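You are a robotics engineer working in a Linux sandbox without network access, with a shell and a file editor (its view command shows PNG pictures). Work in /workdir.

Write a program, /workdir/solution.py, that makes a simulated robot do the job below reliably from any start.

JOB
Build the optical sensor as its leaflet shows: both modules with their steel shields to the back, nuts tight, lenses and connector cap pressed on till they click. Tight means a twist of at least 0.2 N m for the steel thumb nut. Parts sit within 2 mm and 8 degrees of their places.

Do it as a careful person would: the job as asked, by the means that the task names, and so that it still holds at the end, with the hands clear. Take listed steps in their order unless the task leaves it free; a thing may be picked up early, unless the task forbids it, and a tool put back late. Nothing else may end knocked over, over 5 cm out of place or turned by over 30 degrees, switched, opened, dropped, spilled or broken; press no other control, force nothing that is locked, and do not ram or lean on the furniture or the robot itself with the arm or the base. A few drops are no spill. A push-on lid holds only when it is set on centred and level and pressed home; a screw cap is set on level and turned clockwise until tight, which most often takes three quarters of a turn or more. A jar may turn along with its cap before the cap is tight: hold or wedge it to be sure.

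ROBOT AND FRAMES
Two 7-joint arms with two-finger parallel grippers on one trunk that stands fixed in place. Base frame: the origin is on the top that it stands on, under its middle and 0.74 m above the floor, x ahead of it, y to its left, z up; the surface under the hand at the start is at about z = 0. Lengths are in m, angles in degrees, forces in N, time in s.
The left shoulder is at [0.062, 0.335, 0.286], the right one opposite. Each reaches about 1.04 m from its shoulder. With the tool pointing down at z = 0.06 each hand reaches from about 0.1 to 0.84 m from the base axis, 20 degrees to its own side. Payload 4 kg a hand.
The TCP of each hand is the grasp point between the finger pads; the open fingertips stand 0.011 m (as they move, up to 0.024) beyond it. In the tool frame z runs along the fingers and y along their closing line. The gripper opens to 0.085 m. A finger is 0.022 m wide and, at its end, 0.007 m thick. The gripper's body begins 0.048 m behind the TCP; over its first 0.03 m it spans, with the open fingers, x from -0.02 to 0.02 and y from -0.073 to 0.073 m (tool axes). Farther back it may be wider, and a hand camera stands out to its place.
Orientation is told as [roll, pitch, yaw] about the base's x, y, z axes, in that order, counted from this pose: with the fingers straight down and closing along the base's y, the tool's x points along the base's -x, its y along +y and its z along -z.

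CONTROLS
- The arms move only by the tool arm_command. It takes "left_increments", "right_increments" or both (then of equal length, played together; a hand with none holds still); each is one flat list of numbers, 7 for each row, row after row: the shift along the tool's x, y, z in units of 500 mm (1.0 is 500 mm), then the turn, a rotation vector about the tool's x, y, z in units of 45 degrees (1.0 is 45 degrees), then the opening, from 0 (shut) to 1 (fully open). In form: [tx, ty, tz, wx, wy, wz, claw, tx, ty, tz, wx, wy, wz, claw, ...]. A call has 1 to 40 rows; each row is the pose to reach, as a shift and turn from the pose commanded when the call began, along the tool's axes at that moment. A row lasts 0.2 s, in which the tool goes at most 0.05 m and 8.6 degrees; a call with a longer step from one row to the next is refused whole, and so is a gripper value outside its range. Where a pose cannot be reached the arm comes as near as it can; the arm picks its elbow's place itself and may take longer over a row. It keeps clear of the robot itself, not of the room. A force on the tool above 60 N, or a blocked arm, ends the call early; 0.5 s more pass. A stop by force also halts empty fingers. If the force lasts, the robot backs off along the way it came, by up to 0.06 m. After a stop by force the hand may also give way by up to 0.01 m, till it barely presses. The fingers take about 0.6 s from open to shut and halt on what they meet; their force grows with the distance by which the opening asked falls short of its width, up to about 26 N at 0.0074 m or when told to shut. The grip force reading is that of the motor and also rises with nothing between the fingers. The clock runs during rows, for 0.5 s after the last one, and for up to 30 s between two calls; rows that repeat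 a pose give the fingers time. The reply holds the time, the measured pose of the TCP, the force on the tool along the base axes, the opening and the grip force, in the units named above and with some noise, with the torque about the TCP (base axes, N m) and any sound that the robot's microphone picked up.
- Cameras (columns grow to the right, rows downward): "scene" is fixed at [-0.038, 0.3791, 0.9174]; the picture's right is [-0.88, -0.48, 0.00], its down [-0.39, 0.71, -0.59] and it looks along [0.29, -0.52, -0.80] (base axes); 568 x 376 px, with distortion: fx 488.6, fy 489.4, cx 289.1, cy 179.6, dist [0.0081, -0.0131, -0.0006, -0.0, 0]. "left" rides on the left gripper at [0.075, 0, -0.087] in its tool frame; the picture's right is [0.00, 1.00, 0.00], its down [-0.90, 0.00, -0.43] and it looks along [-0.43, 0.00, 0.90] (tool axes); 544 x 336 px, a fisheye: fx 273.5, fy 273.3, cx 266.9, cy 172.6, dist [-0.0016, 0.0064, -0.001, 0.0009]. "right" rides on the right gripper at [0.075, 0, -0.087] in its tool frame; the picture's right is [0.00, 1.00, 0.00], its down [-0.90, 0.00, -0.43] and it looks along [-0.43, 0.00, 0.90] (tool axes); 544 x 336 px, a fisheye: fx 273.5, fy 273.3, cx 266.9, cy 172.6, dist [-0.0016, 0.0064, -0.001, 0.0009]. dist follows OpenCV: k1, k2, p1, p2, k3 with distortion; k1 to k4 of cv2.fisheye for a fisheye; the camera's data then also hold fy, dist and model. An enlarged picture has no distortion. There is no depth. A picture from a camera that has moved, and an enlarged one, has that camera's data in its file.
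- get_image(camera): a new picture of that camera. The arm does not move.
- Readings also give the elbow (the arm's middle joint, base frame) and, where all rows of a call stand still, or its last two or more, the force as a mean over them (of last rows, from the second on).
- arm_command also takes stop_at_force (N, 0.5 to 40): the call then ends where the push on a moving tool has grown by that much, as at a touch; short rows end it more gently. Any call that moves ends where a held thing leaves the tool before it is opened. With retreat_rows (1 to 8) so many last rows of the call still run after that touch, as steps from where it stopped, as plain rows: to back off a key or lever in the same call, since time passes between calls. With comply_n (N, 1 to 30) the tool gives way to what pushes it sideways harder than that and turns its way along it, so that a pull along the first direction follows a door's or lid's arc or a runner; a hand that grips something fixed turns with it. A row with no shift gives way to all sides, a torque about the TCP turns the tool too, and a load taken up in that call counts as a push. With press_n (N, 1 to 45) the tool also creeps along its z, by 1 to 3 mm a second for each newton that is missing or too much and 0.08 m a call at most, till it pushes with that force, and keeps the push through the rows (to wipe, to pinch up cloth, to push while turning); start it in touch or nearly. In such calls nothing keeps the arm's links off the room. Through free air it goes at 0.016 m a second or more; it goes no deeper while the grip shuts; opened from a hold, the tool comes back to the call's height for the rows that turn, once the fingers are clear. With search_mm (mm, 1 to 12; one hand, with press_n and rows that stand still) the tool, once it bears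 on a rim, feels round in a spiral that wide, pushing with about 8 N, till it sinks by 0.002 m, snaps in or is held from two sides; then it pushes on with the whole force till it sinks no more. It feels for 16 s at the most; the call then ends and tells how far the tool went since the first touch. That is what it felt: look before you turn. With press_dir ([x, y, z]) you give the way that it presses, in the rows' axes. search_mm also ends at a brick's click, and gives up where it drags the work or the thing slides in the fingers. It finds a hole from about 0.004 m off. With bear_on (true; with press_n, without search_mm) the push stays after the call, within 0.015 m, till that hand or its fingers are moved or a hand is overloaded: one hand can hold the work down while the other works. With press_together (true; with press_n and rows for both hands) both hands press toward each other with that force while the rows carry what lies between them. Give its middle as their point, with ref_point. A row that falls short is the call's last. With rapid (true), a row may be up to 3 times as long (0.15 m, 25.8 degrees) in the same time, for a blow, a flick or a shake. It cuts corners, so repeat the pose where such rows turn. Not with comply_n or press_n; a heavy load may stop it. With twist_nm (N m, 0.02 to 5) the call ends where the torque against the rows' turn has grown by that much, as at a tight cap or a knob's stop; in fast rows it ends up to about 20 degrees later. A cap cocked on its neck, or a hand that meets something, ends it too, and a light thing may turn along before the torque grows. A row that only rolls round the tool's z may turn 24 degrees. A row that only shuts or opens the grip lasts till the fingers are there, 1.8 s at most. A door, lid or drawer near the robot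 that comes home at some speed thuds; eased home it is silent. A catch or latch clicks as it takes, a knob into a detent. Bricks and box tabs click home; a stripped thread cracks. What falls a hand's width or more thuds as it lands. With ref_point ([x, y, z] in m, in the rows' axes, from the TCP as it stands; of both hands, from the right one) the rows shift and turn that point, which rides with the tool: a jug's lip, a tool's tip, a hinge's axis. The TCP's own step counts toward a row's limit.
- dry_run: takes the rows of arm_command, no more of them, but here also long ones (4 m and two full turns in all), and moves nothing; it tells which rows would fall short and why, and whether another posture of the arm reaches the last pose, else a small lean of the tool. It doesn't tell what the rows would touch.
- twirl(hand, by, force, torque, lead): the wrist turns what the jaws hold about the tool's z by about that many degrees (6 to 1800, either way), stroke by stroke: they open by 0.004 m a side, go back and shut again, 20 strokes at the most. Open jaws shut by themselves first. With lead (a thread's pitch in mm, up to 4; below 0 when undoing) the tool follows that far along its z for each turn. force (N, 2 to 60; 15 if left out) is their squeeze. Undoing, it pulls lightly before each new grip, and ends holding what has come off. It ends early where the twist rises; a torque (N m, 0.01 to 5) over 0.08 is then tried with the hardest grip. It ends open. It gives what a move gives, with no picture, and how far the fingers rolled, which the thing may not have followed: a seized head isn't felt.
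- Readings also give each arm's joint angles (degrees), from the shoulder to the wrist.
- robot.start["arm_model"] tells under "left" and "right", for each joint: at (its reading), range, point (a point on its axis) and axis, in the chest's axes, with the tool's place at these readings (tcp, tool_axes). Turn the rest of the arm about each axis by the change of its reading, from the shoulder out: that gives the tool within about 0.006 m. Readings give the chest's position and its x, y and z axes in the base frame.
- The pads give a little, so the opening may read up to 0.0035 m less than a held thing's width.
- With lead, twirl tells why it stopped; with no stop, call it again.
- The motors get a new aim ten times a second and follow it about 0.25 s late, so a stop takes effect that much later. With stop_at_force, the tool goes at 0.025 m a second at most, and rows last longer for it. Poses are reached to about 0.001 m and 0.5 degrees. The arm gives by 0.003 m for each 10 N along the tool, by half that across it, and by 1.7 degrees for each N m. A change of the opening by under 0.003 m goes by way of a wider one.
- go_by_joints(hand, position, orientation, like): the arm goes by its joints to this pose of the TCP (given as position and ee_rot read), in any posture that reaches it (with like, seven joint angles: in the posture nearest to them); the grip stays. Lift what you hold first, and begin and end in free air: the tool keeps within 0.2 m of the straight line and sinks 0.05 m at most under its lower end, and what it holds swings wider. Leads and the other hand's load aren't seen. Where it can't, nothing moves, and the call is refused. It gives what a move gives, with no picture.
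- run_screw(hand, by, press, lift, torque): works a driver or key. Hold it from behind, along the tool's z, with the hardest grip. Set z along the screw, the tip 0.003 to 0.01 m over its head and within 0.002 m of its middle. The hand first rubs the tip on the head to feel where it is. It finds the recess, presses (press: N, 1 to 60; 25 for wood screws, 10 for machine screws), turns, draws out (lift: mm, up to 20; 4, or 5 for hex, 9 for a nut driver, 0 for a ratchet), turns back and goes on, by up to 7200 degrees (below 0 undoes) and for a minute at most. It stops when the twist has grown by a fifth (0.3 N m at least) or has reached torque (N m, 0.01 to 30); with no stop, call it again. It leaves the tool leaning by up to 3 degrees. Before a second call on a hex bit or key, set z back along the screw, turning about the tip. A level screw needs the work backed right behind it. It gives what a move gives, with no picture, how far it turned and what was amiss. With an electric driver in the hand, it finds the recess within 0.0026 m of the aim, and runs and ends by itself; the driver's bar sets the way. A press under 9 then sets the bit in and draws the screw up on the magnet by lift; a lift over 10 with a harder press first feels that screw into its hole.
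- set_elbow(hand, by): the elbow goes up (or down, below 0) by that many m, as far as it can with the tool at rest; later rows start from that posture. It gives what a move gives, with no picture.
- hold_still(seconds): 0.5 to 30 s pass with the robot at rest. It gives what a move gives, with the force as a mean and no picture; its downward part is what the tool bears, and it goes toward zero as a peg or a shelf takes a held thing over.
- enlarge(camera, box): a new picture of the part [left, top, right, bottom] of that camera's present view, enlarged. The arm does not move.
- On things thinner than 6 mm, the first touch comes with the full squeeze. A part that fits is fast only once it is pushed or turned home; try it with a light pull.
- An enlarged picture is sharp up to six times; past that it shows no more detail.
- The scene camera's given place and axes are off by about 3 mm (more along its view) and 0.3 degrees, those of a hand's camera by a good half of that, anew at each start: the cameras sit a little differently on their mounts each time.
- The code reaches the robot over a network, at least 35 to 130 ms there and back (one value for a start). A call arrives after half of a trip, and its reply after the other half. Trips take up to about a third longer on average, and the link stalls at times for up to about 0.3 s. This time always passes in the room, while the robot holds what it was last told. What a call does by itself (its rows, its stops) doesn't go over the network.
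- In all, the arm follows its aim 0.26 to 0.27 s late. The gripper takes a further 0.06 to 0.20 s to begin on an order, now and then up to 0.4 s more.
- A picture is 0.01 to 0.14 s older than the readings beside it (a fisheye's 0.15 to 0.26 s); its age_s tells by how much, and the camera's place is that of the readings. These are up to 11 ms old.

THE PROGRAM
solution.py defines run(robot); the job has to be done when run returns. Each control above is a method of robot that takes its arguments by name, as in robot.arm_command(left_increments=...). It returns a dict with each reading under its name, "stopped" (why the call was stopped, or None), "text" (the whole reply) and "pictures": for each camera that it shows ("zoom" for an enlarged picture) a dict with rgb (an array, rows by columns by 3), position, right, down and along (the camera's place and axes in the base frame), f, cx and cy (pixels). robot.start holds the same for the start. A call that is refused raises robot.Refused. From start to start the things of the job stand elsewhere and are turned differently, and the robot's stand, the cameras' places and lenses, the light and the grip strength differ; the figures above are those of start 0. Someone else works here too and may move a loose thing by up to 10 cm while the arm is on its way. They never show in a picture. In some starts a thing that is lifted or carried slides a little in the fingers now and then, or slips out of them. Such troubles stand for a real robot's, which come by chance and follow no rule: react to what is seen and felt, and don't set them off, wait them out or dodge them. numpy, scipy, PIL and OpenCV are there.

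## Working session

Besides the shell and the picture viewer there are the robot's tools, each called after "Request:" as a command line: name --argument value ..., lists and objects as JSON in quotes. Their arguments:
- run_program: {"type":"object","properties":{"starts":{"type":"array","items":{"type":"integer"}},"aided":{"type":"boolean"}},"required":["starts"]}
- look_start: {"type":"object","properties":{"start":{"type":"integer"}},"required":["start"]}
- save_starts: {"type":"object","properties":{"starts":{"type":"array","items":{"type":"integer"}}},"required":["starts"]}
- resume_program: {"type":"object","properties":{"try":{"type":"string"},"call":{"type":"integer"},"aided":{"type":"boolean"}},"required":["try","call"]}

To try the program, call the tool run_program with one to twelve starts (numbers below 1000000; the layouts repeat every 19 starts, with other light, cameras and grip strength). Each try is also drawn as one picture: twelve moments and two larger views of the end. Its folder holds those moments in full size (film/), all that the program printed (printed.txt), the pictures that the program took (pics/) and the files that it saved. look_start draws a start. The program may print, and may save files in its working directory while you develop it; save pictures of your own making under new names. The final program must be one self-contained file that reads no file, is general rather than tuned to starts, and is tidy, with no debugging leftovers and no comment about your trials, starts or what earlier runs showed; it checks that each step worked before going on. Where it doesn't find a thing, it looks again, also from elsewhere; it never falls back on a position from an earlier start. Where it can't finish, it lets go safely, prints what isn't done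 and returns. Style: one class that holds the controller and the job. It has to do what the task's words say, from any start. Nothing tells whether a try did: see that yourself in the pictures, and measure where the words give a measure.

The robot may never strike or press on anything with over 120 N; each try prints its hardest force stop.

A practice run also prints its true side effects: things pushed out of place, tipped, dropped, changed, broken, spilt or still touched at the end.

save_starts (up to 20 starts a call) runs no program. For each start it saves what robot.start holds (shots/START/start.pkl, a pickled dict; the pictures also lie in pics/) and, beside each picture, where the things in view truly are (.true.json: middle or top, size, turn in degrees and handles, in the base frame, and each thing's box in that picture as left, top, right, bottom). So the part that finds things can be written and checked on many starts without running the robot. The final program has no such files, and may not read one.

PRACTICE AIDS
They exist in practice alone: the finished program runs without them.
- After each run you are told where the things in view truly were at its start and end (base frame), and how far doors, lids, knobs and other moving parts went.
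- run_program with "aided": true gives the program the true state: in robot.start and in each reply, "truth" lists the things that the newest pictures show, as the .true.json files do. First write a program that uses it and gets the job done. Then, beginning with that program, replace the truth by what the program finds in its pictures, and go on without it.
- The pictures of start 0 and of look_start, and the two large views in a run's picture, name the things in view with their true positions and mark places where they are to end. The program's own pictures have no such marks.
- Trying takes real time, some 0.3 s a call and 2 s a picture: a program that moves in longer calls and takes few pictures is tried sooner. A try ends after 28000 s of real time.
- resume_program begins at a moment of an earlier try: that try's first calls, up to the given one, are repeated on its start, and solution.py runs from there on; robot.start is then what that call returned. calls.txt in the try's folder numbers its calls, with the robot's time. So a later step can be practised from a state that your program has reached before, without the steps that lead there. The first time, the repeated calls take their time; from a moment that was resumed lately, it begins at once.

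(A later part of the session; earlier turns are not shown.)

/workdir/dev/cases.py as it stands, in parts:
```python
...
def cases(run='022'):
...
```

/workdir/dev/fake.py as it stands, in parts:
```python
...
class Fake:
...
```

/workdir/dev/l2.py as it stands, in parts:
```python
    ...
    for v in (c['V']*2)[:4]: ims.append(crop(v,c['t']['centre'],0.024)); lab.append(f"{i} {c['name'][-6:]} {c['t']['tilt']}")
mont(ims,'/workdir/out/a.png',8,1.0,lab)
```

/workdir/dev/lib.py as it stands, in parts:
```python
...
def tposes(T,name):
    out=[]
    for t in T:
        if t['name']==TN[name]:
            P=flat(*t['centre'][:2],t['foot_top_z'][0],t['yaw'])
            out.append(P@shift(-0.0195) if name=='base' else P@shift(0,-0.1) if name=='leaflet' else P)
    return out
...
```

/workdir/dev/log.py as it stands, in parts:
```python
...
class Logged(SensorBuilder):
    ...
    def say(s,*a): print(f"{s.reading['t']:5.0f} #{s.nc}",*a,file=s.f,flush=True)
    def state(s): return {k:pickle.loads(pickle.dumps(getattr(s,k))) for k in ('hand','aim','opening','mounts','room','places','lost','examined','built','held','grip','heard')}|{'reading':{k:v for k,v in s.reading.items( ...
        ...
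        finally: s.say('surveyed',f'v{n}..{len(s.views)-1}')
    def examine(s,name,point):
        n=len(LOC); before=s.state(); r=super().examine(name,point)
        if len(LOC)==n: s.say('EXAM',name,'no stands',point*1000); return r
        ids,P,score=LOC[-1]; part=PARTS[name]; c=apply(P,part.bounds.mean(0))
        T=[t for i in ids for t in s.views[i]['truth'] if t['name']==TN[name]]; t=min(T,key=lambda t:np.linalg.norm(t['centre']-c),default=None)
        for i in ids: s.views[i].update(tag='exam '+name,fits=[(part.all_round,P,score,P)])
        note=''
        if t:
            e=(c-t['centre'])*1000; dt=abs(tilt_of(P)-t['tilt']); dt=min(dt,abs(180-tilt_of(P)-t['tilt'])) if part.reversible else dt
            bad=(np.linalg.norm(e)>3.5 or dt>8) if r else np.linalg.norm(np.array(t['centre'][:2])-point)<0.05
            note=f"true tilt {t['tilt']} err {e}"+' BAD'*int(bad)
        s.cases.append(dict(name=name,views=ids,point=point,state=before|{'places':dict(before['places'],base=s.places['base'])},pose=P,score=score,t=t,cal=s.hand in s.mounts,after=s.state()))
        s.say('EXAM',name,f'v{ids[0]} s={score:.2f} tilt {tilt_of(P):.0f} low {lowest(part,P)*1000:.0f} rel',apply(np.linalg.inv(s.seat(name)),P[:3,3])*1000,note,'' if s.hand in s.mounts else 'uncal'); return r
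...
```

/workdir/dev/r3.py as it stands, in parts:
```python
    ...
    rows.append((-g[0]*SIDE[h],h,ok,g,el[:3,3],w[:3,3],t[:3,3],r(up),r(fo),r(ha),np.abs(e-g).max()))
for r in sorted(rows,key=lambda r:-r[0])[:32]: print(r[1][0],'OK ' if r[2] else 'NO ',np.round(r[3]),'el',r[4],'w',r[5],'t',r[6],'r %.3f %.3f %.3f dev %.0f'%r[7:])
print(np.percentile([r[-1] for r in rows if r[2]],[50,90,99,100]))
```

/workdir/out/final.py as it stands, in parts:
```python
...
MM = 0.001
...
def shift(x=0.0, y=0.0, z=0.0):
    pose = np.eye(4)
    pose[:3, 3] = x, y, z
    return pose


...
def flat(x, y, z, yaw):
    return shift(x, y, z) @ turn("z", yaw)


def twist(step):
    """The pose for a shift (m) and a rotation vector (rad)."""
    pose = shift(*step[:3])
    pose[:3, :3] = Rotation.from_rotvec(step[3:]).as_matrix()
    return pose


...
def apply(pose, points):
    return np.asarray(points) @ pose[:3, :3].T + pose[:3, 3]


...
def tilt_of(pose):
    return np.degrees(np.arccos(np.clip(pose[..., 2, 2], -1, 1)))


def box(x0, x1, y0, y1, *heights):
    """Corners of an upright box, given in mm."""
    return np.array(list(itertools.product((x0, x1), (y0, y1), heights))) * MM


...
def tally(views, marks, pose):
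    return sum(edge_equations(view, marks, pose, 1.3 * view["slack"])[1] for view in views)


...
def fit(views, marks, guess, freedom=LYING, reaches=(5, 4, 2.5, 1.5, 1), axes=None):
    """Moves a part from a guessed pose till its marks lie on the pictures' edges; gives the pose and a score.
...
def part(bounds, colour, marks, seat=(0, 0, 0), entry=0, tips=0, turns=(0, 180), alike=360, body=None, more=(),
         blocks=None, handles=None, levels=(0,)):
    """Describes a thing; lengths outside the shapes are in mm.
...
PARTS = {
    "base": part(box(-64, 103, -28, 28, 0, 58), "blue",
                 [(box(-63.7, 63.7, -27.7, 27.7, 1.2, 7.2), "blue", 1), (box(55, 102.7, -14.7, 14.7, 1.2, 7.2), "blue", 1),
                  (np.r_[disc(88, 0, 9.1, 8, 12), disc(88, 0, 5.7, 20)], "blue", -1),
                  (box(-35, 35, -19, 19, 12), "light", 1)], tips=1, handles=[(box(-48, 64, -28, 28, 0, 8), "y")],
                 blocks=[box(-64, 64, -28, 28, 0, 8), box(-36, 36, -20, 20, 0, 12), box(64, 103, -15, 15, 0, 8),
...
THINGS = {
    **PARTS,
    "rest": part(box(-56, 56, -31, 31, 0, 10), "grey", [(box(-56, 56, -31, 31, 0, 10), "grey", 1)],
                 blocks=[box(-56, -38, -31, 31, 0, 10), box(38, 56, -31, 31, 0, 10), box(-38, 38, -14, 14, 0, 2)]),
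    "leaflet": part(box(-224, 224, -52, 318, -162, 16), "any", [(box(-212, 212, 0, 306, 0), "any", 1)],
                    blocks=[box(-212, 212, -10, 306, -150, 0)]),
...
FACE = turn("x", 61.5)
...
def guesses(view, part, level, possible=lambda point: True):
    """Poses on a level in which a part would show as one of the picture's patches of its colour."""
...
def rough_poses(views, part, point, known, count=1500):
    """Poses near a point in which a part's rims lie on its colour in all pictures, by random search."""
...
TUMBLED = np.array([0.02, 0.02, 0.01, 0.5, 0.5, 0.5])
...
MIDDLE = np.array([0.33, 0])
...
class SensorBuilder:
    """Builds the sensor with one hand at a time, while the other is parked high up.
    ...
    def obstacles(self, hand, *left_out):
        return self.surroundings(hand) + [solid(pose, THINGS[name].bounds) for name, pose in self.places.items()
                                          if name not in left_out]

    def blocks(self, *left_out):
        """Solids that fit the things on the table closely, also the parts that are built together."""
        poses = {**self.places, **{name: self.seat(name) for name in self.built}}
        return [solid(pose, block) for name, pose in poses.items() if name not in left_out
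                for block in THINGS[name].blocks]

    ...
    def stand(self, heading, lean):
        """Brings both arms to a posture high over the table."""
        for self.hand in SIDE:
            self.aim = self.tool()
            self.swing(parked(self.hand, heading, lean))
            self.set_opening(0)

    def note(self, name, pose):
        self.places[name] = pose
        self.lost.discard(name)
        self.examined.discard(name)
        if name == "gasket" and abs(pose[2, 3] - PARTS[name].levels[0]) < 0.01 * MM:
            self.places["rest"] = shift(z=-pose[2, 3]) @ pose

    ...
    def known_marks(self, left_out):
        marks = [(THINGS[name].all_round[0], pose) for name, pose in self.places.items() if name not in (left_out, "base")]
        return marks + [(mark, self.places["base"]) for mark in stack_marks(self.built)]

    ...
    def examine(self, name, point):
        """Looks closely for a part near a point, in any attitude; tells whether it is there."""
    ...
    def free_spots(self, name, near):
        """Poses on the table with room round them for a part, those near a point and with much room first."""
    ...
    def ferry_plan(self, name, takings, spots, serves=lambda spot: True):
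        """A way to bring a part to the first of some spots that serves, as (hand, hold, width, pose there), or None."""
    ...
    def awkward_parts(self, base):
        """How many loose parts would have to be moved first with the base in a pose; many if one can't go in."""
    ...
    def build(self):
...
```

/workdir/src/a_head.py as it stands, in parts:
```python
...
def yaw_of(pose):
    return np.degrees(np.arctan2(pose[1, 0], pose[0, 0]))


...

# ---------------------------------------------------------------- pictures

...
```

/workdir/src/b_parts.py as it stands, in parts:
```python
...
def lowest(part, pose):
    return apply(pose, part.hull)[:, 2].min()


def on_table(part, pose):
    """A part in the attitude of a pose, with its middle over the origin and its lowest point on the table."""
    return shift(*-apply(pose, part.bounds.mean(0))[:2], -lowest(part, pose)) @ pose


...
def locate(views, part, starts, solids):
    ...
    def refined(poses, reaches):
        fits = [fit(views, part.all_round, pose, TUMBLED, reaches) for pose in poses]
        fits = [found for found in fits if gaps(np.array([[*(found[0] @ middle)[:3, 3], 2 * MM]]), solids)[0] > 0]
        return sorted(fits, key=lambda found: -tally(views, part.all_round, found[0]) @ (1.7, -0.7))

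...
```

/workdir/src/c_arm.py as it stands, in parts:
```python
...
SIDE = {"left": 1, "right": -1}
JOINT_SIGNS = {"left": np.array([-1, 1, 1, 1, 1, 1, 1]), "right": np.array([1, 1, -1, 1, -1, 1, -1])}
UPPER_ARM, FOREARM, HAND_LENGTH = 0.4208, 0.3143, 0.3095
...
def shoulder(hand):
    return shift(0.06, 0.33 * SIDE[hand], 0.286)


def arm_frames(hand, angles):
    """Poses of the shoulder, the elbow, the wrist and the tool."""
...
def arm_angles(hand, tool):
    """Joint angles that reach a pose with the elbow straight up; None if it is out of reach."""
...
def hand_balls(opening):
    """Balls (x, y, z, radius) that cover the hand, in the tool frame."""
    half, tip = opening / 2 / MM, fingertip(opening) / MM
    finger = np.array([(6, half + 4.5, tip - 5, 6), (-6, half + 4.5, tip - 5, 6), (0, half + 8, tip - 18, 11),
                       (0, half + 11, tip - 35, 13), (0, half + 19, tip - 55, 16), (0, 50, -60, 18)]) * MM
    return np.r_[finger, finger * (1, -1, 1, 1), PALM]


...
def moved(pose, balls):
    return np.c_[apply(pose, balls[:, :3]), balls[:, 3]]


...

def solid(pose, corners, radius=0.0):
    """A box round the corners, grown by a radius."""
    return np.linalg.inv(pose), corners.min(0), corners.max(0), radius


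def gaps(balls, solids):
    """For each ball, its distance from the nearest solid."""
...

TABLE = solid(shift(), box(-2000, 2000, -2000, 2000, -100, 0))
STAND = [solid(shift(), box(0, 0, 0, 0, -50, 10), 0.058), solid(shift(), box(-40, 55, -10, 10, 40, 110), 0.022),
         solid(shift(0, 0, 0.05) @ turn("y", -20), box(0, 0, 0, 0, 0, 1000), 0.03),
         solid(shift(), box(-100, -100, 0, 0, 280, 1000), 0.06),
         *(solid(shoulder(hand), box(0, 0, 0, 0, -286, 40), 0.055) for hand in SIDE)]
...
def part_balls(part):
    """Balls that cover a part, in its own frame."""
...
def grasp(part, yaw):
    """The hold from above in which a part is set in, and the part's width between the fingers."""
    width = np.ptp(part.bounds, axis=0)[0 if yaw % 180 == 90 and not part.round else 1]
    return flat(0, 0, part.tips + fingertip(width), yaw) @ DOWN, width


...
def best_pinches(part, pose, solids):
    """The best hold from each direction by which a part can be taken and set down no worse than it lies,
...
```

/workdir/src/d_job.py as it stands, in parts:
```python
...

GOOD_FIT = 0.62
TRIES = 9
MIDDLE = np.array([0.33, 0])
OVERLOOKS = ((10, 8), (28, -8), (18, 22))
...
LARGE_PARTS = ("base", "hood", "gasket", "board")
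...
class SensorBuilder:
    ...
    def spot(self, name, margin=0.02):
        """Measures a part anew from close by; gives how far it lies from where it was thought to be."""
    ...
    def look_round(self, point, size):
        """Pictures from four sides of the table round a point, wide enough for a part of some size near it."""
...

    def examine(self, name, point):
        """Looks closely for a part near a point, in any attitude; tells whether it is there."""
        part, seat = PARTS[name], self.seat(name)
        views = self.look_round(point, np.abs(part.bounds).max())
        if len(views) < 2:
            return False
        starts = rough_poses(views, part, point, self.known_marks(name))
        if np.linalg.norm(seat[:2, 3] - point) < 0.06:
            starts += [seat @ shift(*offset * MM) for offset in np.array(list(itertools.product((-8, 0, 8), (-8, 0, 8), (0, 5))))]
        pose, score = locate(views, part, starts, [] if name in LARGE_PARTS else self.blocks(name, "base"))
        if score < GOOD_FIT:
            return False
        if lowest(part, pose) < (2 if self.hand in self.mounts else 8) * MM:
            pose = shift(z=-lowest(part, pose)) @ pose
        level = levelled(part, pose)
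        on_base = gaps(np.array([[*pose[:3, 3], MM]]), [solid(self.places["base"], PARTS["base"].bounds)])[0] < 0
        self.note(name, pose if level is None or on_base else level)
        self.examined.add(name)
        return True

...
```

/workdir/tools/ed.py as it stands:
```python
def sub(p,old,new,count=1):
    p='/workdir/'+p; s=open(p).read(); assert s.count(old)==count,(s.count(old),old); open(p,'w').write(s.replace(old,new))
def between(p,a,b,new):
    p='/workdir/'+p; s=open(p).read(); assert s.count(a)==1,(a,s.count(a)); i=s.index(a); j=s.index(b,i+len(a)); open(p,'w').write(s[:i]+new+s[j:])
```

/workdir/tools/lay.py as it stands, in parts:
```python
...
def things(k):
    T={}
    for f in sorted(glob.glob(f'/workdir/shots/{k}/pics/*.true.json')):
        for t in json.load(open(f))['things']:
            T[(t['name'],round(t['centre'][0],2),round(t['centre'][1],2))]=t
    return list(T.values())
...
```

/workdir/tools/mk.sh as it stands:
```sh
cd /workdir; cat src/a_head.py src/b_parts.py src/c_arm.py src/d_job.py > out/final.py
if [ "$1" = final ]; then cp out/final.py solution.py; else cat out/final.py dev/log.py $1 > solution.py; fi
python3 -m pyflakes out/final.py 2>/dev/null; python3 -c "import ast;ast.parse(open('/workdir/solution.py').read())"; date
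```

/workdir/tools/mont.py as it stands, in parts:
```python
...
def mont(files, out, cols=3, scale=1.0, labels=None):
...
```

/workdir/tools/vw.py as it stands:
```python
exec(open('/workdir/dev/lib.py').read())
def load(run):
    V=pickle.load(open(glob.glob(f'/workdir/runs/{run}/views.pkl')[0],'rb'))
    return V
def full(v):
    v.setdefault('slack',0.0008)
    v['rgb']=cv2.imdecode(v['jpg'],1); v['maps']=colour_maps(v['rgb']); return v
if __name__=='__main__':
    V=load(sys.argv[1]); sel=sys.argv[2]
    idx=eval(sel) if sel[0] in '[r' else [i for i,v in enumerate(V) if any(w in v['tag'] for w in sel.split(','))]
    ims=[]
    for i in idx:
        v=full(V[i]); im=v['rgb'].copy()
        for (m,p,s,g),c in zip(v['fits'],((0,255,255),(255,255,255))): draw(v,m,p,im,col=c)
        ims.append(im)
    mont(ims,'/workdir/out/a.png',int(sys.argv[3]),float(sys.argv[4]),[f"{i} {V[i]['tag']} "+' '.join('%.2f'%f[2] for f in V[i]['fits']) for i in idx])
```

```bash
cd /workdir && cat > dev/l4.py <<'E'
exec(open('/workdir/dev/cases.py').read().rsplit('if __name__',1)[0])
# usage: l4.py run_start:view ...   (re-runs examine on the saved pictures)
def case(it):
    d,v=it.split(':'); V=load(d); c=[c for c in pickle.load(open(f'/workdir/runs/{d}/cases.pkl','rb')) if c['views'][0]==int(v)][0]
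    V=[full(dict(V[i])) for i in c['views']]
    for v in V: v['slack']=max(v['slack'],MM)
    class R: start={'left_position':[0,0,0],'left_ee_rot':[0,0,0]}
    b=SensorBuilder(R); b.places=c['state']['places']; b.built=c['state']['built']
    b.look_round=lambda *a:V; b.hand='left'; b.mounts={'left':0}
    return b,c,V
if __name__=='__main__':
  for it in sys.argv[1:]:
    b,c,V=case(it); name=c['name']; part=PARTS[name]
    LOC=[]; _l=locate
    def locate(*a): r=_l(*a); LOC.append(r); return r
    t0=time.time(); ok=b.examine(name,c['point'][:2]); locate=_l; P,s=LOC[-1]
    print(it,name,ok,'was %.2f tilt %.0f now %.2f'%(c['score'],tilt_of(c['pose']),s),'tilt %.0f'%tilt_of(P),P[:3,3]*1000,'point',c['point']*1000,'%.0fs'%(time.time()-t0),flush=True)
E
cat > /tmp/t5.py <<'E'
exec(open('/workdir/dev/l4.py').read().rsplit('if __name__',1)[0])
for it in ('031_start62:72','031_start62:94'):
    b,c,V=case(it); name=c['name']; part=PARTS[name]
    G=[p for v in V for p in guesses(v,part,0)]
    print(it,[np.round(p[:2,3]*1000).tolist() for p in G])
    for p in G[:6]:
        P,s=fit(V,part.all_round,p,TUMBLED,(6,4,2.5,1.5,1)); print(P[:3,3]*1000,s,tilt_of(P),tally(V,part.all_round,P),gaps(np.array([[*apply(P,part.bounds.mean(0)),0.002]]),b.blocks(name,'base')))
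    S=rough_poses(V,part,c['point'],b.known_marks(name))
    print(np.unique(np.round([apply(p,part.bounds.mean(0))*1000 for p in S]),axis=0).astype(int).tolist())
    print(tally(V,part.all_round,c['pose']))
E
python3 /tmp/t5.py
```

```text
031_start62:72 [[573.0, -111.0], [497.0, -116.0], [418.0, -43.0], [410.0, -44.0], [496.0, -116.0], [565.0, -177.0], [444.0, -188.0], [392.0, -200.0], [496.0, -116.0], [403.0, -219.0], [446.0, -220.0], [559.0, -192.0], [497.0, -116.0], [426.0, -36.0]]
[ 571.63 -107.44    0.65] 0.2073268921095008 12.191784692415986 [103.  496.8] [-0.]
[ 496.7  -116.54    0.77] 0.9270833333333334 0.8697079258190547 [623. 672.] [0.03]
[418.95 -42.08  -3.59] 0.26041666666666663 8.630044896457312 [140.  537.6] [0.]
[411.35 -44.84  -3.28] 0.292326431181486 17.022834367492706 [144.  492.6] [-0.]
[ 496.71 -116.52    0.76] 0.9196428571428571 0.8523696633935883 [618. 672.] [0.03]
[ 563.37 -174.55    3.08] 0.27736686390532544 15.364818956494059 [150.  540.8] [-0.]
[[492, -117, 21], [492, -116, 21], [492, -115, 21], [493, -116, 19], [493, -114, 21], [494, -117, 20], [500, -117, 26], [500, -114, 15], [500, -113, 15], [500, -112, 15], [501, -121, 16], [501, -120, 16], [501, -119, 11], [501, -118, 11], [501, -118, 16], [501, -118, 26], [501, -117, 11], [501, -115, 11], [501, -115, 26], [501, -114, 11], [501, -113, 11], [501, -113, 14], [501, -112, 15], [502, -121, 12], [502, -118, 11], [502, -118, 12], [502, -117, 11], [502, -117, 25], [502, -116, 11], [502, -115, 11], [502, -115, 26], [502, -114, 9], [502, -114, 11], [502, -113, 11], [502, -112, 16], [503, -122, 13], [503, -121, 12], [503, -121, 16], [503, -120, 13], [503, -120, 14], [503, -118, 11], [503, -118, 16], [503, -118, 26], [503, -117, 12], [503, -115, 9], [503, -114, 11], [504, -121, 13], [504, -120, 12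], [504, -120, 13], [504, -117, 11], [504, -116, 11], [504, -115, 11], [504, -114, 11], [505, -117, 11], [505, -116, 10], [505, -115, 11], [505, -114, 11], [506, -115, 11], [533, -97, 12], [533, -82, 11], [533, -82, 12], [534, -100, 11], [534, -99, 11], [534, -98, 11], [534, -98, 12], [534, -96, 12], [534, -83, 11], [534, -81, 11], [535, -171, 16], [535, -170, 16], [535, -169, 16], [535, -117, 14], [535, -116, 14], [535, -115, 14], [535, -113, 12], [535, -112, 12], [535, -111, 12], [535, -97, 10], [535, -95, 12], [535, -82, 10], [535, -81, 11], [536, -174, 11], [536, -170, 15], [536, -168, 16], [536, -116, 12], [536, -115, 14], [536, -113, 16], [536, -112, 11], [536, -112, 16], [536, -112, 17], [536, -111, 16], [536, -110, 12], [536, -99, 9], [536, -98, 11], [536, -97, 11], [537, -179, 11], [537, -178, 11], [537, -176, 11], [537, -175, 11], [537, -173, 11], [537, -112, 15], [537, -110, 16], [537, -99, 11], [538, -174, 10], [538, -173, 11], [538, -112, 12], [539, -178, 10], [539, -176, 11], [539, -175, 11], [540, -178, 12]]
[534. 840.]
031_start62:94 [[654.0, -50.0], [617.0, -183.0], [576.0, -196.0], [551.0, -212.0], [497.0, -114.0], [584.0, -197.0], [573.0, -203.0], [589.0, -93.0], [595.0, -64.0], [497.0, -114.0], [592.0, -27.0], [627.0, -142.0], [572.0, -181.0], [497.0, -115.0], [592.0, -27.0], [627.0, -142.0], [572.0, -181.0], [497.0, -115.0]]
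[654.28 -50.17   0.  ] 0.0 0.0 [  0.  403.2] [-0.]
[ 617.37 -185.67   -0.55] 0.044642857142857144 6.621139167417282 [ 18.  403.2] [-0.]
[ 578.57 -196.08    5.12] 0.3050913330742324 22.489915143016173 [157.  514.6] [-0.]
[ 548.39 -213.23    6.03] 0.11692176870748298 23.417096873979226 [ 55.  470.4] [-0.]
[ 497.74 -114.98    0.14] 0.9598214285714286 1.7967958010681904 [645. 672.] [0.03]
[ 576.86 -195.67    6.65] 0.23923444976076555 11.792108182099938 [120.  501.6] [-0.]
[[490, -122, 15], [490, -121, 15], [490, -120, 15], [491, -121, 14], [491, -120, 15], [492, -121, 14], [493, -123, 39], [493, -122, 13], [493, -122, 14], [493, -122, 39], [493, -121, 15], [493, -121, 39], [493, -120, 14], [493, -119, 29], [494, -122, 37], [494, -121, 12], [494, -121, 39], [494, -120, 29], [494, -119, 14], [494, -119, 25], [494, -118, 25], [494, -118, 28], [494, -118, 29], [494, -117, 25], [495, -122, 37], [495, -119, 27], [495, -118, 24], [495, -118, 29], [495, -117, 24], [495, -117, 25], [501, -122, 15], [501, -120, 15], [501, -119, 11], [501, -119, 15], [501, -114, 15], [502, -120, 11], [502, -120, 14], [502, -119, 15], [502, -118, 11], [502, -118, 12], [502, -117, 11], [502, -117, 12], [502, -116, 15], [502, -113, 15], [503, -119, 12], [503, -118, 12], [503, -117, 11], [503, -116, 12], [503, -115, 11], [503, -114, 14], [503, -113, 15], [504, -120, 16], [504, -118, 12], [504, -117, 10], [504, -117, 12], [504, -117, 15], [504, -117, 16], [504, -116, 11], [504, -116, 12], [504, -116, 16], [504, -115, 12], [504, -115, 16], [504, -114, 11], [504, -114, 12], [504, -114, 16], [504, -113, 12], [505, -119, 14], [505, -117, 10], [505, -117, 13], [505, -116, 12], [505, -116, 14], [505, -115, 10], [505, -115, 16], [505, -114, 11], [505, -113, 11], [505, -113, 12], [506, -119, 12], [506, -117, 12], [506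, -117, 13], [506, -114, 12], [506, -113, 13], [507, -117, 11], [507, -116, 13], [515, -118, 19], [515, -117, 19], [515, -116, 19], [516, -118, 13], [516, -117, 17], [516, -115, 14], [516, -115, 18], [516, -115, 19], [516, -114, 14], [516, -114, 16], [516, -113, 14], [517, -119, 13], [517, -117, 13], [517, -115, 16], [517, -114, 13], [517, -113, 14], [517, -113, 16], [517, -112, 16], [518, -119, 13], [518, -118, 11], [518, -116, 13], [518, -114, 15], [518, -113, 14], [518, -112, 16]]
[591. 896.]
```

```bash
cd /workdir && python3 - <<'E'
import sys; sys.path.insert(0,'tools')
from ed import *
between('src/d_job.py','    def examine(self, name, point):','''        if lowest(part, pose) < (2 if''','''    def examine(self, name, point, again=True):
        """Looks closely for a part near a point, in any attitude; tells whether it is there."""
        part, seat = PARTS[name], self.seat(name)
        views = self.look_round(point, np.abs(part.bounds).max())
        if len(views) < 2:
            return False
        starts = rough_poses(views, part, point, self.known_marks(name))
        starts += [pose for view in views
                   for pose in guesses(view, part, 0, lambda spot: np.linalg.norm(spot[:2] - point) < 0.08)]
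        if np.linalg.norm(seat[:2, 3] - point) < 0.06:
            starts += [seat @ shift(*step) for step in itertools.product((-0.008, 0, 0.008), (-0.008, 0, 0.008), (0, 0.005))]
        solids = [block for block in self.blocks(name) if not encloses([block], part, seat)]
        pose, score = locate(views, part, starts, [] if name in LARGE_PARTS else solids)
        if score < (GOOD_STEEL_FIT if part.colour == "steel" else GOOD_FIT):
            return False
        if again and np.linalg.norm(pose[:2, 3] - point) > 0.055:
            return self.examine(name, pose[:2, 3], again=False)
''')
sub('src/d_job.py','GOOD_FIT = 0.62\n','GOOD_FIT = 0.62\nGOOD_STEEL_FIT = 0.76  # bare steel has no colour, so stray edges pass for it more easily\n')
sub('src/b_parts.py','''        fits = [found for found in fits if gaps(np.array([[*(found[0] @ middle)[:3, 3], 2 * MM]]), solids)[0] > 0]
''','''        fits = [found for found in fits if not encloses(solids, part, found[0])]
''')
sub('src/c_arm.py','''TABLE = solid(''','''def encloses(solids, part, pose):
    """Whether a part's middle lies in one of some solids, or nearly."""
    return gaps(np.array([[*apply(pose, part.bounds.mean(0)), 2 * MM]]), solids)[0] <= 0


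TABLE = solid(''')
sub('dev/log.py','''    def examine(s,name,point):
        n=len(LOC); before=s.state(); r=super().examine(name,point)''','''    def examine(s,name,point,again=True):
        n=len(LOC); before=s.state(); r=super().examine(name,point,again)
        if len(LOC)>n+1: s.say('RECENTRED',name,point*1000); return r''')
E
sh tools/mk.sh; python3 dev/l4.py 031_start62:72 031_start62:94 031_start65:161 031_start65:165 > out/l4a.txt & python3 dev/l4.py  031_start68:117 031_start68:55 030_start64:159 030_start64:106 030_start64:48 030_start50:99; wait; cat out/l4a.txt
```

```text
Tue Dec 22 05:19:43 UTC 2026
031_start68:117 baffle True was 0.71 tilt 88 now 0.72 tilt 89 [465.32 -82.09  15.98] point [ 434.78 -154.94] 28s
031_start68:55 baffle False was 0.45 tilt 60 now 0.42 tilt 62 [ 447.55 -166.75   19.16] point [ 436.37 -165.08] 16s
030_start64:159 second nut True was 0.62 tilt 79 now 0.95 tilt 1 [309.58 -13.35   0.71] point [297.83  60.95] 161s
030_start64:106 yellow module False was 0.46 tilt 117 now 0.00 tilt 0 [0. 0. 0.] point [288.26  20.27] 18s
030_start64:48 yellow module True was 0.48 tilt 105 now 0.92 tilt 179 [144.36  -6.38   9.29] point [213.23  27.69] 64s
030_start50:99 cap True was 0.88 tilt 2 now 0.87 tilt 2 [ 307.16 -205.02   12.02] point [ 306.84 -204.31] 53s
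031_start62:72 first nut True was 0.63 tilt 83 now 0.93 tilt 1 [ 496.68 -116.52    0.77] point [ 494.79 -111.3 ] 78s
031_start62:94 first nut True was 0.67 tilt 88 now 0.96 tilt 2 [ 497.67 -114.97    0.16] point [ 528.14 -112.15] 70s
031_start65:161 second nut False was 0.71 tilt 92 now 0.54 tilt 81 [ 525.68 -220.21   11.47] point [ 442.43 -233.41] 81s
031_start65:165 second nut False was 0.52 tilt 82 now 0.54 tilt 82 [ 522.35 -252.72   17.5 ] point [ 472.94 -228.75] 88s
```

```bash
cd /workdir && python3 - <<'E'
import sys,re; sys.path.insert(0,'tools')
from ed import *
s=open('src/c_arm.py').read()
i=s.index('def solid(pose'); j=s.index('TABLE = solid(')
blk=s[i:j]; open('src/c_arm.py','w').write(s[:i]+s[j:])
k=blk.index('def encloses'); 
sub('src/a_head.py','# ---------------------------------------------------------------- pictures',blk[:k]+'# ---------------------------------------------------------------- pictures')
sub('src/b_parts.py','def on_table(part, pose):',blk[k:]+'def on_table(part, pose):')
E
sh tools/mk.sh; cat tools/lay.py | head -20; python3 - <<'E'
exec(open('/workdir/dev/lib.py').read())
for k in range(19):
    T=things(k); L=tposes(T,'leaflet')[0]
    P={n:tposes(T,n)[n=='second nut'] for n in PARTS}
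    S=[solid(shift(),b) for b in []]
    g={n:gaps(moved(P[n],part_balls(PARTS[n])),STAND).min() for n in PARTS}
    rel=np.array([(np.linalg.inv(L)@p)[:2,3] for p in P.values()])
    gg=min(gaps(moved(P[n],part_balls(PARTS[n])),[solid(P[m],PARTS[m].bounds) for m in PARTS if m!=n]).min() for n in PARTS)
    print(k,L[:2,3],'%.0f'%yaw_of(L),'rel',rel.min(0),rel.max(0),'base',P['base'][:2,3],rel[0],'stand gap %.0f'%(min(g.values())*1000),'part gap %.0f'%(gg*1000),'minx %.2f'%min(p[0,3] for p in P.values()))
E
```

```text
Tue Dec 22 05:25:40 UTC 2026
import json,glob,pickle,numpy as np,cv2,sys
sys.path.insert(0,'/workdir/tools'); from mont import mont
def things(k):
    T={}
    for f in sorted(glob.glob(f'/workdir/shots/{k}/pics/*.true.json')):
        for t in json.load(open(f))['things']:
            T[(t['name'],round(t['centre'][0],2),round(t['centre'][1],2))]=t
    return list(T.values())
if __name__=='__main__':
    ims=[]
    for k in range(19):
        im=np.full((270,400,3),235,np.uint8)
        px=lambda x,y:(int(200-y*330),int(250-x*330))
        for sg in (1,-1):
            cv2.circle(im,px(0.06,0.33*sg),int(0.26*330),(200,200,200),1); cv2.circle(im,px(0.06,0.33*sg),2,(0,0,0),-1)
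        cv2.circle(im,px(0,0),int(.055*330),(0,0,0),-1)
        for t in things(k):
            c=t['centre'];s=t['size'];a=np.radians(t['yaw']);R=np.array([[np.cos(a),-np.sin(a)],[np.sin(a),np.cos(a)]])
            P=np.array([px(*(c[:2]+R@[u*s[0]/2,v*s[1]/2])) for u,v in((1,1),(1,-1),(-1,-1),(-1,1))])
            n=t['name']; col=(0,0,255) if 'base' in n else (0,150,255) if 'hood' in n else (255,120,0) if 'gasket' in n else (0,160,0) if 'board' in n else (255,0,0) if 'red' in n else (200,200,0) if 'yellow' in n else (120,120,120) if 'nut' in n else (255,255,255) if 'leaf' in n else (0,0,0)
0 [ 0.53 -0.11] -90 rel [-0.34 -0.43] [ 0.36 -0.07] base [ 0.39 -0.16] [ 0.05 -0.15] stand gap 39 part gap 36 minx 0.10
1 [ 0.43 -0.08] -90 rel [-0.35 -0.33] [ 0.35 -0.04] base [ 0.18 -0.04] [-0.05 -0.25] stand gap -4 part gap 27 minx 0.10
2 [ 0.54 -0.1 ] -90 rel [-0.34 -0.42] [ 0.44 -0.08] base [ 0.36 -0.4 ] [ 0.3  -0.17] stand gap 42 part gap 24 minx 0.12
3 [0.49 0.03] -90 rel [-0.32 -0.37] [ 0.51 -0.08] base [ 0.41 -0.06] [ 0.09 -0.08] stand gap 51 part gap 17 minx 0.12
4 [ 0.53 -0.15] -90 rel [-0.28 -0.42] [ 0.32 -0.03] base [ 0.44 -0.19] [ 0.04 -0.09] stand gap 62 part gap 24 minx 0.11
5 [ 0.53 -0.16] -88 rel [-0.31 -0.37] [ 0.38 -0.01] base [ 0.44 -0.19] [ 0.03 -0.09] stand gap 52 part gap 30 minx 0.15
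6 [0.53 0.15] -90 rel [-0.27 -0.41] [ 0.29 -0.07] base [0.31 0.19] [-0.04 -0.23] stand gap 34 part gap 26 minx 0.12
7 [ 0.42 -0.  ] -91 rel [-0.34 -0.27] [ 0.46 -0.  ] base [0.22 0.07] [-0.07 -0.21] stand gap 11 part gap 40 minx 0.16
8 [ 0.53 -0.17] -91 rel [-0.26 -0.41] [ 0.35 -0.08] base [ 0.4 -0.2] [ 0.03 -0.13] stand gap 51 part gap 40 minx 0.12
9 [0.53 0.05] -90 rel [-0.26 -0.34] [ 0.32 -0.06] base [ 0.25 -0.17] [ 0.23 -0.28] stand gap 64 part gap 22 minx 0.19
10 [0.47 0.06] -93 rel [-0.4  -0.37] [ 0.41 -0.04] base [0.37 0.07] [-0.  -0.1] stand gap 20 part gap 19 minx 0.10
11 [ 0.53 -0.15] -90 rel [-0.36 -0.29] [ 0.35 -0.11] base [ 0.41 -0.16] [ 0.01 -0.12] stand gap 118 part gap 19 minx 0.24
12 [0.48 0.01] -92 rel [-0.22 -0.31] [0.48 0.03] base [ 0.38 -0.16] [ 0.17 -0.09] stand gap 84 part gap 22 minx 0.18
13 [ 0.5  -0.09] -89 rel [-0.35 -0.35] [ 0.35 -0.06] base [ 0.33 -0.17] [ 0.07 -0.17] stand gap 56 part gap 31 minx 0.16
14 [ 0.41 -0.01] -83 rel [-0.42 -0.35] [ 0.36 -0.06] base [0.25 0.02] [-0.05 -0.16] stand gap 40 part gap 27 minx 0.07
15 [0.53 0.16] -91 rel [-0.34 -0.41] [ 0.36 -0.05] base [0.43 0.06] [ 0.1  -0.09] stand gap -3 part gap 18 minx 0.12
16 [0.49 0.21] -96 rel [-0.3  -0.35] [ 0.4  -0.04] base [0.35 0.02] [ 0.21 -0.13] stand gap 35 part gap 26 minx 0.12
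17 [ 0.43 -0.05] -90 rel [-0.23 -0.44] [ 0.29 -0.08] base [0.17 0.01] [-0.06 -0.27] stand gap 16 part gap 15 minx -0.01
18 [0.47 0.07] -91 rel [-0.18 -0.39] [ 0.55 -0.07] base [ 0.25 -0.04] [ 0.11 -0.22] stand gap 32 part gap 30 minx 0.09
```

```bash
cd /workdir && cat > dev/rand.py <<'E'
exec(open('/workdir/dev/fake.py').read().split("if __name__")[0])
def layout(seed):
    g=np.random.default_rng(seed)
    L=flat(g.choice([0.53,g.uniform(0.41,0.53)]),g.uniform(-0.17,0.21),0,-90+g.normal()*3); P={}
    face=[solid(L@FACE,THINGS['leaflet'].bounds)]
    for n in PARTS:
        while True:
            if n=='base': rel=(g.uniform(-0.1,0.3),g.uniform(-0.28,-0.08))
            elif n=='gasket': rel=(g.uniform(-0.3,0.0),g.uniform(-0.25,-0.05))
            elif n in('board','red module','yellow module','baffle'): rel=(g.uniform(-0.4,0.25),g.uniform(-0.43,-0.03))
            else: rel=(g.uniform(-0.1,0.5),g.uniform(-0.43,-0.03))
            p=L@flat(*rel,0.01*(n=='gasket'),g.uniform(0,360) if n!='gasket' else g.normal()*15); B_=moved(p,part_balls(PARTS[n]))
            if p[0,3]<(0.09 if g.random()<0.9 else 0) or abs(p[1,3])>0.56: continue
            if gaps(B_,STAND).min()<0.008 or gaps(B_,[solid(L@FACE,THINGS['leaflet'].blocks[0])]).min()<0.01: continue
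            if P and gaps(B_,[solid(q,PARTS[m].bounds) for m,q in P.items()]).min()<0.017: continue
            P[n]=p; break
    return L,P,min(-0.45,min(p[1,3] for p in P.values())-g.uniform(0.12,0.25))
class R(B):
    def survey(s,wanted):
        if s.places: return
        L,P,w=layout(s.k)
        for n in PARTS: s.note(n,P[n])
        s.places['leaflet']=L@FACE
        s.room+=[solid(L,box(-2000,2000,190,500,0,2000)),solid(shift(y=w),box(-2000,2000,-500,0,0,2000),0.02)]
    def find(s,n): s.lost.discard(n)
if __name__=='__main__':
  for k in eval(sys.argv[1]):
    r=Fake(0); r.w=0; b=R(r); b.k=k; b.log=[]; b.via=0; t0=time.time(); _p=print; msgs=[]
    print=lambda *a:None if 'is built' in str(a) else msgs.append(a[0])
    b.build(); print=_p; print(k,'cpu %.0f'%(time.time()-t0),' '.join(b.log),{m:msgs.count(m) for m in msgs} or '',flush=True)
E
(python3 dev/rand.py "range(0,120,2)" > out/rand_a.txt 2>&1 &); (python3 dev/rand.py "range(1,120,2)" > out/rand_b.txt 2>&1 &); sleep 570; cat out/rand_?.txt | cut -c1-330
```

```text
0 cpu 97 R [board R~15 0.14,0.22 t0] R [red module L 0.24,-0.14 t0] R R R [hood R~30 0.26,-0.16 t0] R R [second nut L~30 0.30,-0.22 t0] R R R R 
2 cpu 72 L L L [yellow module L~30 0.20,0.30 t0] R R L L [second nut R~15 0.20,0.26 t0] R R R R 
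4 cpu 13 R R R R [baffle L~45 0.20,0.30 t0] R R R R R R R 
6 cpu 117 [base L 0.37,0.08 t0] L R L L [baffle L~45 0.20,0.30 t0] R R L L L [yellow lens R~30 0.20,-0.30 t0] L [cap R~30 0.20,-0.30 t0] L 
8 cpu 58 R R [red module L~15 0.14,-0.22 t0] L [yellow module R~15 0.20,0.30 t0] R R R R L L L L 
10 cpu 20 [gasket R~15 0.30,0.26 t0] R R L R L R R L L R R 
12 cpu 75 [base L 0.30,0.07 t0] L [board R~15 0.14,0.22 t0] R R [yellow module R~30 0.14,0.00 t0] R [baffle L~15 0.14,-0.22 t0] L R L R [red lens L~15 0.20,-0.30 t0] L R R 
14 cpu 7 R R R [yellow module R~45 0.20,0.30 t0] R R L R L R R R 
16 cpu 88 [base L 0.34,-0.01 t0] L L R R R R L L L [yellow lens R~15 0.24,-0.30 t0] L L 
1 cpu 73 [base R 0.24,-0.13 t0] R R R L L [hood L~30 0.22,-0.30 t0] L L R [red lens R~30 0.20,-0.30 t0] L R R {'   unreachable row': 1}
3 cpu 5 L L L L L L L L L L L 
5 cpu 27 L L L L L L [first nut L~15 0.38,-0.30 t0] L L L L L 
7 cpu 11 L L [red module L~30 0.20,0.30 t0] R L L R L L L L R 
9 cpu 7 L L L L L R L L L L L 
11 cpu 62 [gasket R 0.24,0.30 t0] R [board R 0.16,0.00 t0] R L L L L R L L L L 
13 cpu 10 L R [red module R 0.44,0.06 t0] R L L L L L L L L 
15 cpu 80 [gasket R 0.30,0.14 t0] L R R R R R R R R R {'   unreachable row': 27, "Setback: the board doesn't go in": 9, 'Not built in: board, red module, yellow module, baffle, hood, first nut, second nut, red lens, yellow lens, cap': 1}
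17 cpu 10 L [board L~15 0.30,0.30 t0] R R R R L L R L L L 
19 cpu 71 R R [red module L~45 0.20,0.30 t0] R R R R R R L R [cap R~15 0.24,-0.30 t0] L 
21 cpu 144 R [board R~30 0.20,0.30 t0] R R R R R R [second nut L~15 0.14,-0.18 t0] L [red lens L~15 0.18,-0.24 t0] L [yellow lens L~15 0.20,-0.30 t0] L L 
```

```bash
cd /workdir && cat > /tmp/t6.py <<'E'
exec(open('/workdir/dev/rand.py').read().split("if __name__")[0])
import traceback
k=int(sys.argv[1])
r=Fake(0); r.w=0; b=R(r); b.k=k; b.log=[]; b.via=0
_ac=Fake.arm_command
def ac(s,**kw):
    h='left' if 'left_increments' in kw else 'right'; r=np.reshape(kw[h+'_increments'],(-1,7))[-1]
    a0=np.array(s.r[h+'_joint angles'])*JOINT_SIGNS[h]; T=arm_frames(h,a0)[3]@twist(np.r_[r[:3]*.5,np.radians(r[3:6]*45)])
    if arm_angles(h,T) is None:
        print(h,a0,T[:3,3],'wrist dist',np.linalg.norm((T@shift(z=-HAND_LENGTH))[:3,3]-shoulder(h)[:3,3]),b.log); print(''.join(traceback.format_stack()[-6:-1])); sys.exit()
    return _ac(s,**kw)
Fake.arm_command=ac
b.build()
E
timeout 500 python3 /tmp/t6.py 15; timeout 300 python3 /tmp/t6.py 1
```

```text
Traceback (most recent call last):
  File "/tmp/t6.py", line 1, in <module>
    exec(open('/workdir/dev/rand.py').read().split("if __name__")[0])
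    ~~~~^^^^^^^^^^^^^^^^^^^^^^^^^^^^^^^^^^^^^^^^^^^^^^^^^^^^^^^^^^^^^
  File "<string>", line 1
    exec(open('/workdir/dev/fake.py').read().split("
                                                   ^
SyntaxError: unterminated string literal (detected at line 1)
Traceback (most recent call last):
  File "/tmp/t6.py", line 1, in <module>
    exec(open('/workdir/dev/rand.py').read().split("if __name__")[0])
    ~~~~^^^^^^^^^^^^^^^^^^^^^^^^^^^^^^^^^^^^^^^^^^^^^^^^^^^^^^^^^^^^^
  File "<string>", line 1
    exec(open('/workdir/dev/fake.py').read().split("
                                                   ^
SyntaxError: unterminated string literal (detected at line 1)
```

```bash
cd /workdir && sed -i '1s/.*/exec(open("\/workdir\/dev\/rand.py").read().rsplit("if __name__",1)[0])/' /tmp/t6.py; timeout 300 python3 /tmp/t6.py 15; timeout 250 python3 /tmp/t6.py 1
```

```text
right [  44.72   25.68    0.    142.22   -0.     12.11 -121.22] [ 0.24 -0.16  0.03] wrist dist 0.2547735323051392 ['[gasket', 'R', '0.30,0.14 t0]', 'L', 'R']
  File "<string>", line 724, in mount
  File "<string>", line 651, in set_in
  File "<string>", line 638, in push_home
  File "<string>", line 68, in move
  File "<string>", line 45, in call

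right [  45.85   26.43    0.    137.78   -0.     15.79 -104.15] [ 0.25 -0.13  0.02] wrist dist 0.2757939301221583 ['[base', 'R']
  File "<string>", line 570, in put_down
  File "<string>", line 78, in feel
  File "<string>", line 78, in <genexpr>
  File "<string>", line 68, in move
  File "<string>", line 45, in call
```

```bash
cd /workdir && python3 - <<'E'
import pickle
S=pickle.load(open('shots/0/start.pkl','rb'))
m=S['arm_model']['right']
print(m.keys() if hasattr(m,'keys') else type(m))
print([ (j['range']) for j in (m['joints'] if 'joints' in m else m)])
E
sleep 500; cat out/rand_?.txt | wc -l;  cat out/rand_?.txt | grep "{" | cut -c1-400
```

```text
dict_keys(['at', 'range', 'point', 'axis', 'slides', 'tcp', 'tool_axes'])
36
18 cpu 104 R R R R [baffle L~15 0.16,-0.10 t0] R [hood R~30 0.32,-0.12 t0] R [first nut L~15 0.14,0.00 t0] R L R R L {'   unreachable row': 3}
26 cpu 66 [base R~15 0.28,0.12 t0] R R R [yellow module [yellow module [yellow module [yellow module [yellow module [yellow module [yellow module [yellow module [yellow module {'Setback: no hand can get at the yellow module': 9, 'Not built in: yellow module, baffle, hood, first nut, second nut, red lens, yellow lens, cap': 1}
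30 cpu 44 [base R 0.40,0.19 t0] R [board R~30 0.22,-0.30 t0] L L R R R {'Setback: no hand can reach the place of the first nut': 9, 'Not built in: first nut, second nut, red lens, yellow lens, cap': 1}
1 cpu 73 [base R 0.24,-0.13 t0] R R R L L [hood L~30 0.22,-0.30 t0] L L R [red lens R~30 0.20,-0.30 t0] L R R {'   unreachable row': 1}
15 cpu 80 [gasket R 0.30,0.14 t0] L R R R R R R R R R {'   unreachable row': 27, "Setback: the board doesn't go in": 9, 'Not built in: board, red module, yellow module, baffle, hood, first nut, second nut, red lens, yellow lens, cap': 1}Traceback (most recent call last):
  File "<stdin>", line 5, in <module>
TypeError: string indices must be integers, not 'str'
```

```bash
cd /workdir && python3 - <<'E'
import pickle
S=pickle.load(open('shots/0/start.pkl','rb'))
print(S['arm_model']['right']['range'])
E
cat > /tmp/t7.py <<'E'
exec(open("/workdir/dev/rand.py").read().rsplit("if __name__",1)[0])
def plot(k):
    L,P,w=layout(k); im=np.full((420,640,3),235,np.uint8); px=lambda p:(int(320-p[1]*500),int(380-p[0]*500))
    for n,p in [*P.items(),('leaflet',L@FACE)]:
        H=cv2.convexHull(np.array([px(q) for q in apply(p,THINGS[n].blocks[0] if n=='leaflet' else THINGS[n].bounds)])); cv2.polylines(im,[H],True,(200,0,0)); cv2.putText(im,n,px(p[:2,3]),0,0.4,(0,0,0))
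    for c in ((0,0),(0.06,.33),(0.06,-.33)): cv2.circle(im,px(c),28,(0,0,0),-1)
    for c in ((0.06,.33),(0.06,-.33)): cv2.circle(im,px(c),127,(150,150,150),1)
    cv2.line(im,px((0,w)),px((1,w)),(0,0,0)); return im
K=list(map(int,sys.argv[1:])); mont([plot(k) for k in K],'/workdir/out/a.png',2,1.0,[str(k) for k in K])
E
python3 /tmp/t7.py 26 30
```

```text
[[-175.0, 175.0], [-126.0, 126.0], [-175.0, 175.0], [2.0, 145.0], [-175.0, 175.0], [-117.0, 117.0], [-175.0, 175.0]]
```

View /workdir/out/a.png

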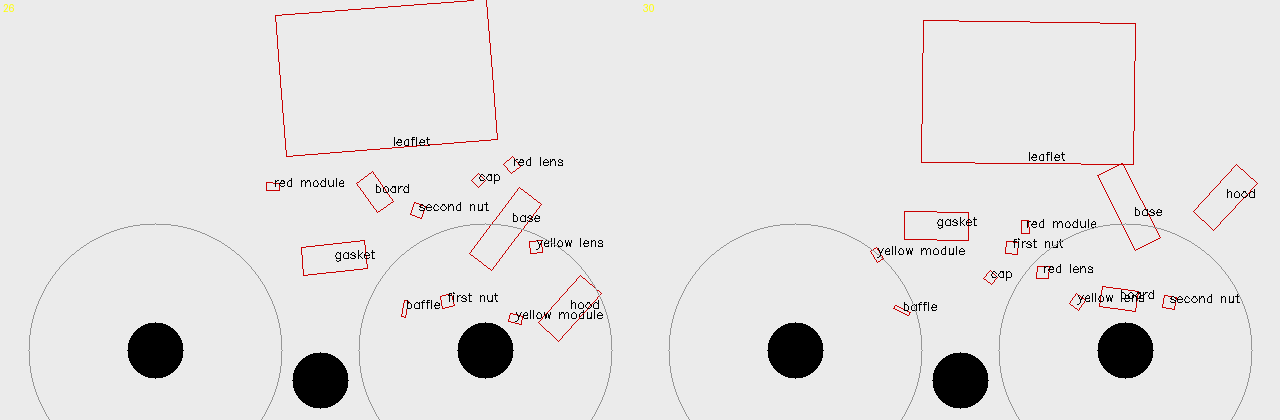

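```bash
cd /workdir && cat > /tmp/t8.py <<'E'
exec(open("/workdir/dev/rand.py").read().rsplit("if __name__",1)[0])
r=Fake(0); r.w=0; b=R(r); b.k=30; b.log=[]; b.via=0
b.stand(10,8); b.survey([])
print('now',b.awkward_parts(b.places['base']))
takings=b.takings('base'); F=b.free_spots('base',MIDDLE); print(len(takings),len(F))
spots=[s for s in F[:200] if b.ferry_plan('base',takings,[s])]; print(len(spots))
for s in spots[:24]: print(s[:2,3],'%.0f'%yaw_of(s),b.awkward_parts(s))
b.places['base']=spots[0]
for n in ('first nut','second nut'):
  for hand in SIDE:
    part,seat,solids=PARTS[n],b.seat(n),b.obstacles(hand,n,'base')
    sweep = np.vstack([moved(seat @ hold, hand_balls(0.04)) for hold, _ in (grasp(part, y) for y in part.turns)])
    print(n,hand,seat[:2,3],gaps(sweep,solids).min())
r=Fake(0); r.w=0; b=R(r); b.k=26; b.log=[]; b.via=0
b.stand(10,8); b.survey([]); n='yellow module'; print(b.places[n][:2,3],len(list(best_pinches(PARTS[n],b.places[n],b.blocks(n)))),len(b.takings(n)))
E
timeout 560 python3 /tmp/t8.py; cat out/rand_?.txt | wc -l;  cat out/rand_?.txt | grep "Setback" | cut -c1-400
```

```text
now 44
2 1124
199
[0.42 0.18] 0 22
[0.38 0.2 ] 150 3
[0.38 0.2 ] 120 3
[0.38 0.2 ] 0 3
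[0.44 0.18] 0 22
[0.4 0.2] 150 3
[0.4 0.2] 0 3
[0.4 0.2] 90 3
[0.42 0.2 ] 60 4
[0.42 0.2 ] 0 3
[0.42 0.2 ] 30 3
[0.42 0.2 ] 150 23
[0.42 0.2 ] 180 3
[0.46 0.18] 180 23
[0.46 0.18] 0 22
[0.36 0.22] 150 3
[0.36 0.22] 120 3
[0.36 0.22] -30 3
[0.4 0.2] 120 3
[0.38 0.22] 90 3
[0.38 0.22] -30 3
[0.38 0.22] 150 3
[0.38 0.22] 0 3
[0.38 0.22] 60 4
first nut left [0.37 0.18] 0.05765224773675042
first nut right [0.37 0.18] 0.05765224773675042
second nut left [0.47 0.18] -0.0035347171238803085
second nut right [0.47 0.18] -0.0035347171238803085
[ 0.12 -0.39] 27 0
37
26 cpu 66 [base R~15 0.28,0.12 t0] R R R [yellow module [yellow module [yellow module [yellow module [yellow module [yellow module [yellow module [yellow module [yellow module {'Setback: no hand can get at the yellow module': 9, 'Not built in: yellow module, baffle, hood, first nut, second nut, red lens, yellow lens, cap': 1}
30 cpu 44 [base R 0.40,0.19 t0] R [board R~30 0.22,-0.30 t0] L L R R R {'Setback: no hand can reach the place of the first nut': 9, 'Not built in: first nut, second nut, red lens, yellow lens, cap': 1}
15 cpu 80 [gasket R 0.30,0.14 t0] L R R R R R R R R R {'   unreachable row': 27, "Setback: the board doesn't go in": 9, 'Not built in: board, red module, yellow module, baffle, hood, first nut, second nut, red lens, yellow lens, cap': 1}
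```

```bash
cd /workdir && python3 - <<'E'
import sys; sys.path.insert(0,'tools')
from ed import *
sub('src/b_parts.py','''    return shift(*-apply(pose, part.bounds.mean(0))[:2], -lowest(part, pose)) @ pose''','''    return shift(*-apply(pose, (0, 0, part.bounds[-1, 2] / 2))[:2], -lowest(part, pose)) @ pose''')
exec(open('/workdir/dev/lib.py').read())
im=np.full((520,900,3),255,np.uint8); px=lambda p:(int(450-p[1]*700),int(450-p[0]*700))
rows=[]
for k in range(19):
    T=things(k)
    for n in PARTS:
        p=tposes(T,n)[n=='second nut'][:2,3]
        d=[np.linalg.norm(p-(0.06,0.33*s)) for s in (1,-1)]; rows.append((min(d),max(d),k,n,p))
        cv2.circle(im,px(p),4,(255,0,0) if n=='base' else (255,150,0) if n=='gasket' else (0,150,0) if n in('board','red module','yellow module','baffle') else (0,0,255),-1)
for c in ((0,0),(0.06,.33),(0.06,-.33)): cv2.circle(im,px(c),38,(0,0,0),1)
for c in ((0.06,.33),(0.06,-.33)):
    for r in (0.255,0.7): cv2.circle(im,px(c),int(r*700),(150,150,150),1)
cv2.imwrite('out/a.png',im[...,::-1])
for r in sorted(rows,key=lambda r:r[0])[:22]: print('%.3f %.3f'%r[:2],*r[2:])
E
```

```text
0.090 0.604 17 yellow lens [-0.01 -0.27]
0.106 0.647 7 board [0.16 0.31]
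0.106 0.576 6 baffle [0.12 0.24]
0.106 0.714 14 yellow module [0.15 0.38]
0.107 0.600 1 red module [0.14 0.26]
0.112 0.566 2 yellow module [0.12 0.23]
0.114 0.622 2 red lens [ 0.16 -0.28]
0.121 0.664 7 first nut [ 0.18 -0.32]
0.125 0.590 18 board [0.16 0.25]
0.129 0.532 14 first nut [ 0.07 -0.2 ]
0.135 0.653 9 yellow module [0.19 0.31]
0.140 0.699 5 hood [ 0.2  -0.35]
0.142 0.597 0 cap [ 0.18 -0.26]
0.144 0.631 15 yellow module [0.2  0.29]
0.145 0.577 3 board [0.17 0.24]
0.150 0.634 1 yellow lens [ 0.2  -0.29]
0.151 0.513 18 red module [0.09 0.18]
0.151 0.637 13 second nut [ 0.21 -0.29]
0.152 0.579 12 baffle [0.18 0.24]
0.156 0.747 13 hood [ 0.2 -0.4]
0.157 0.577 2 yellow lens [ 0.18 -0.23]
0.158 0.684 17 cap [ 0.22 -0.34]
```

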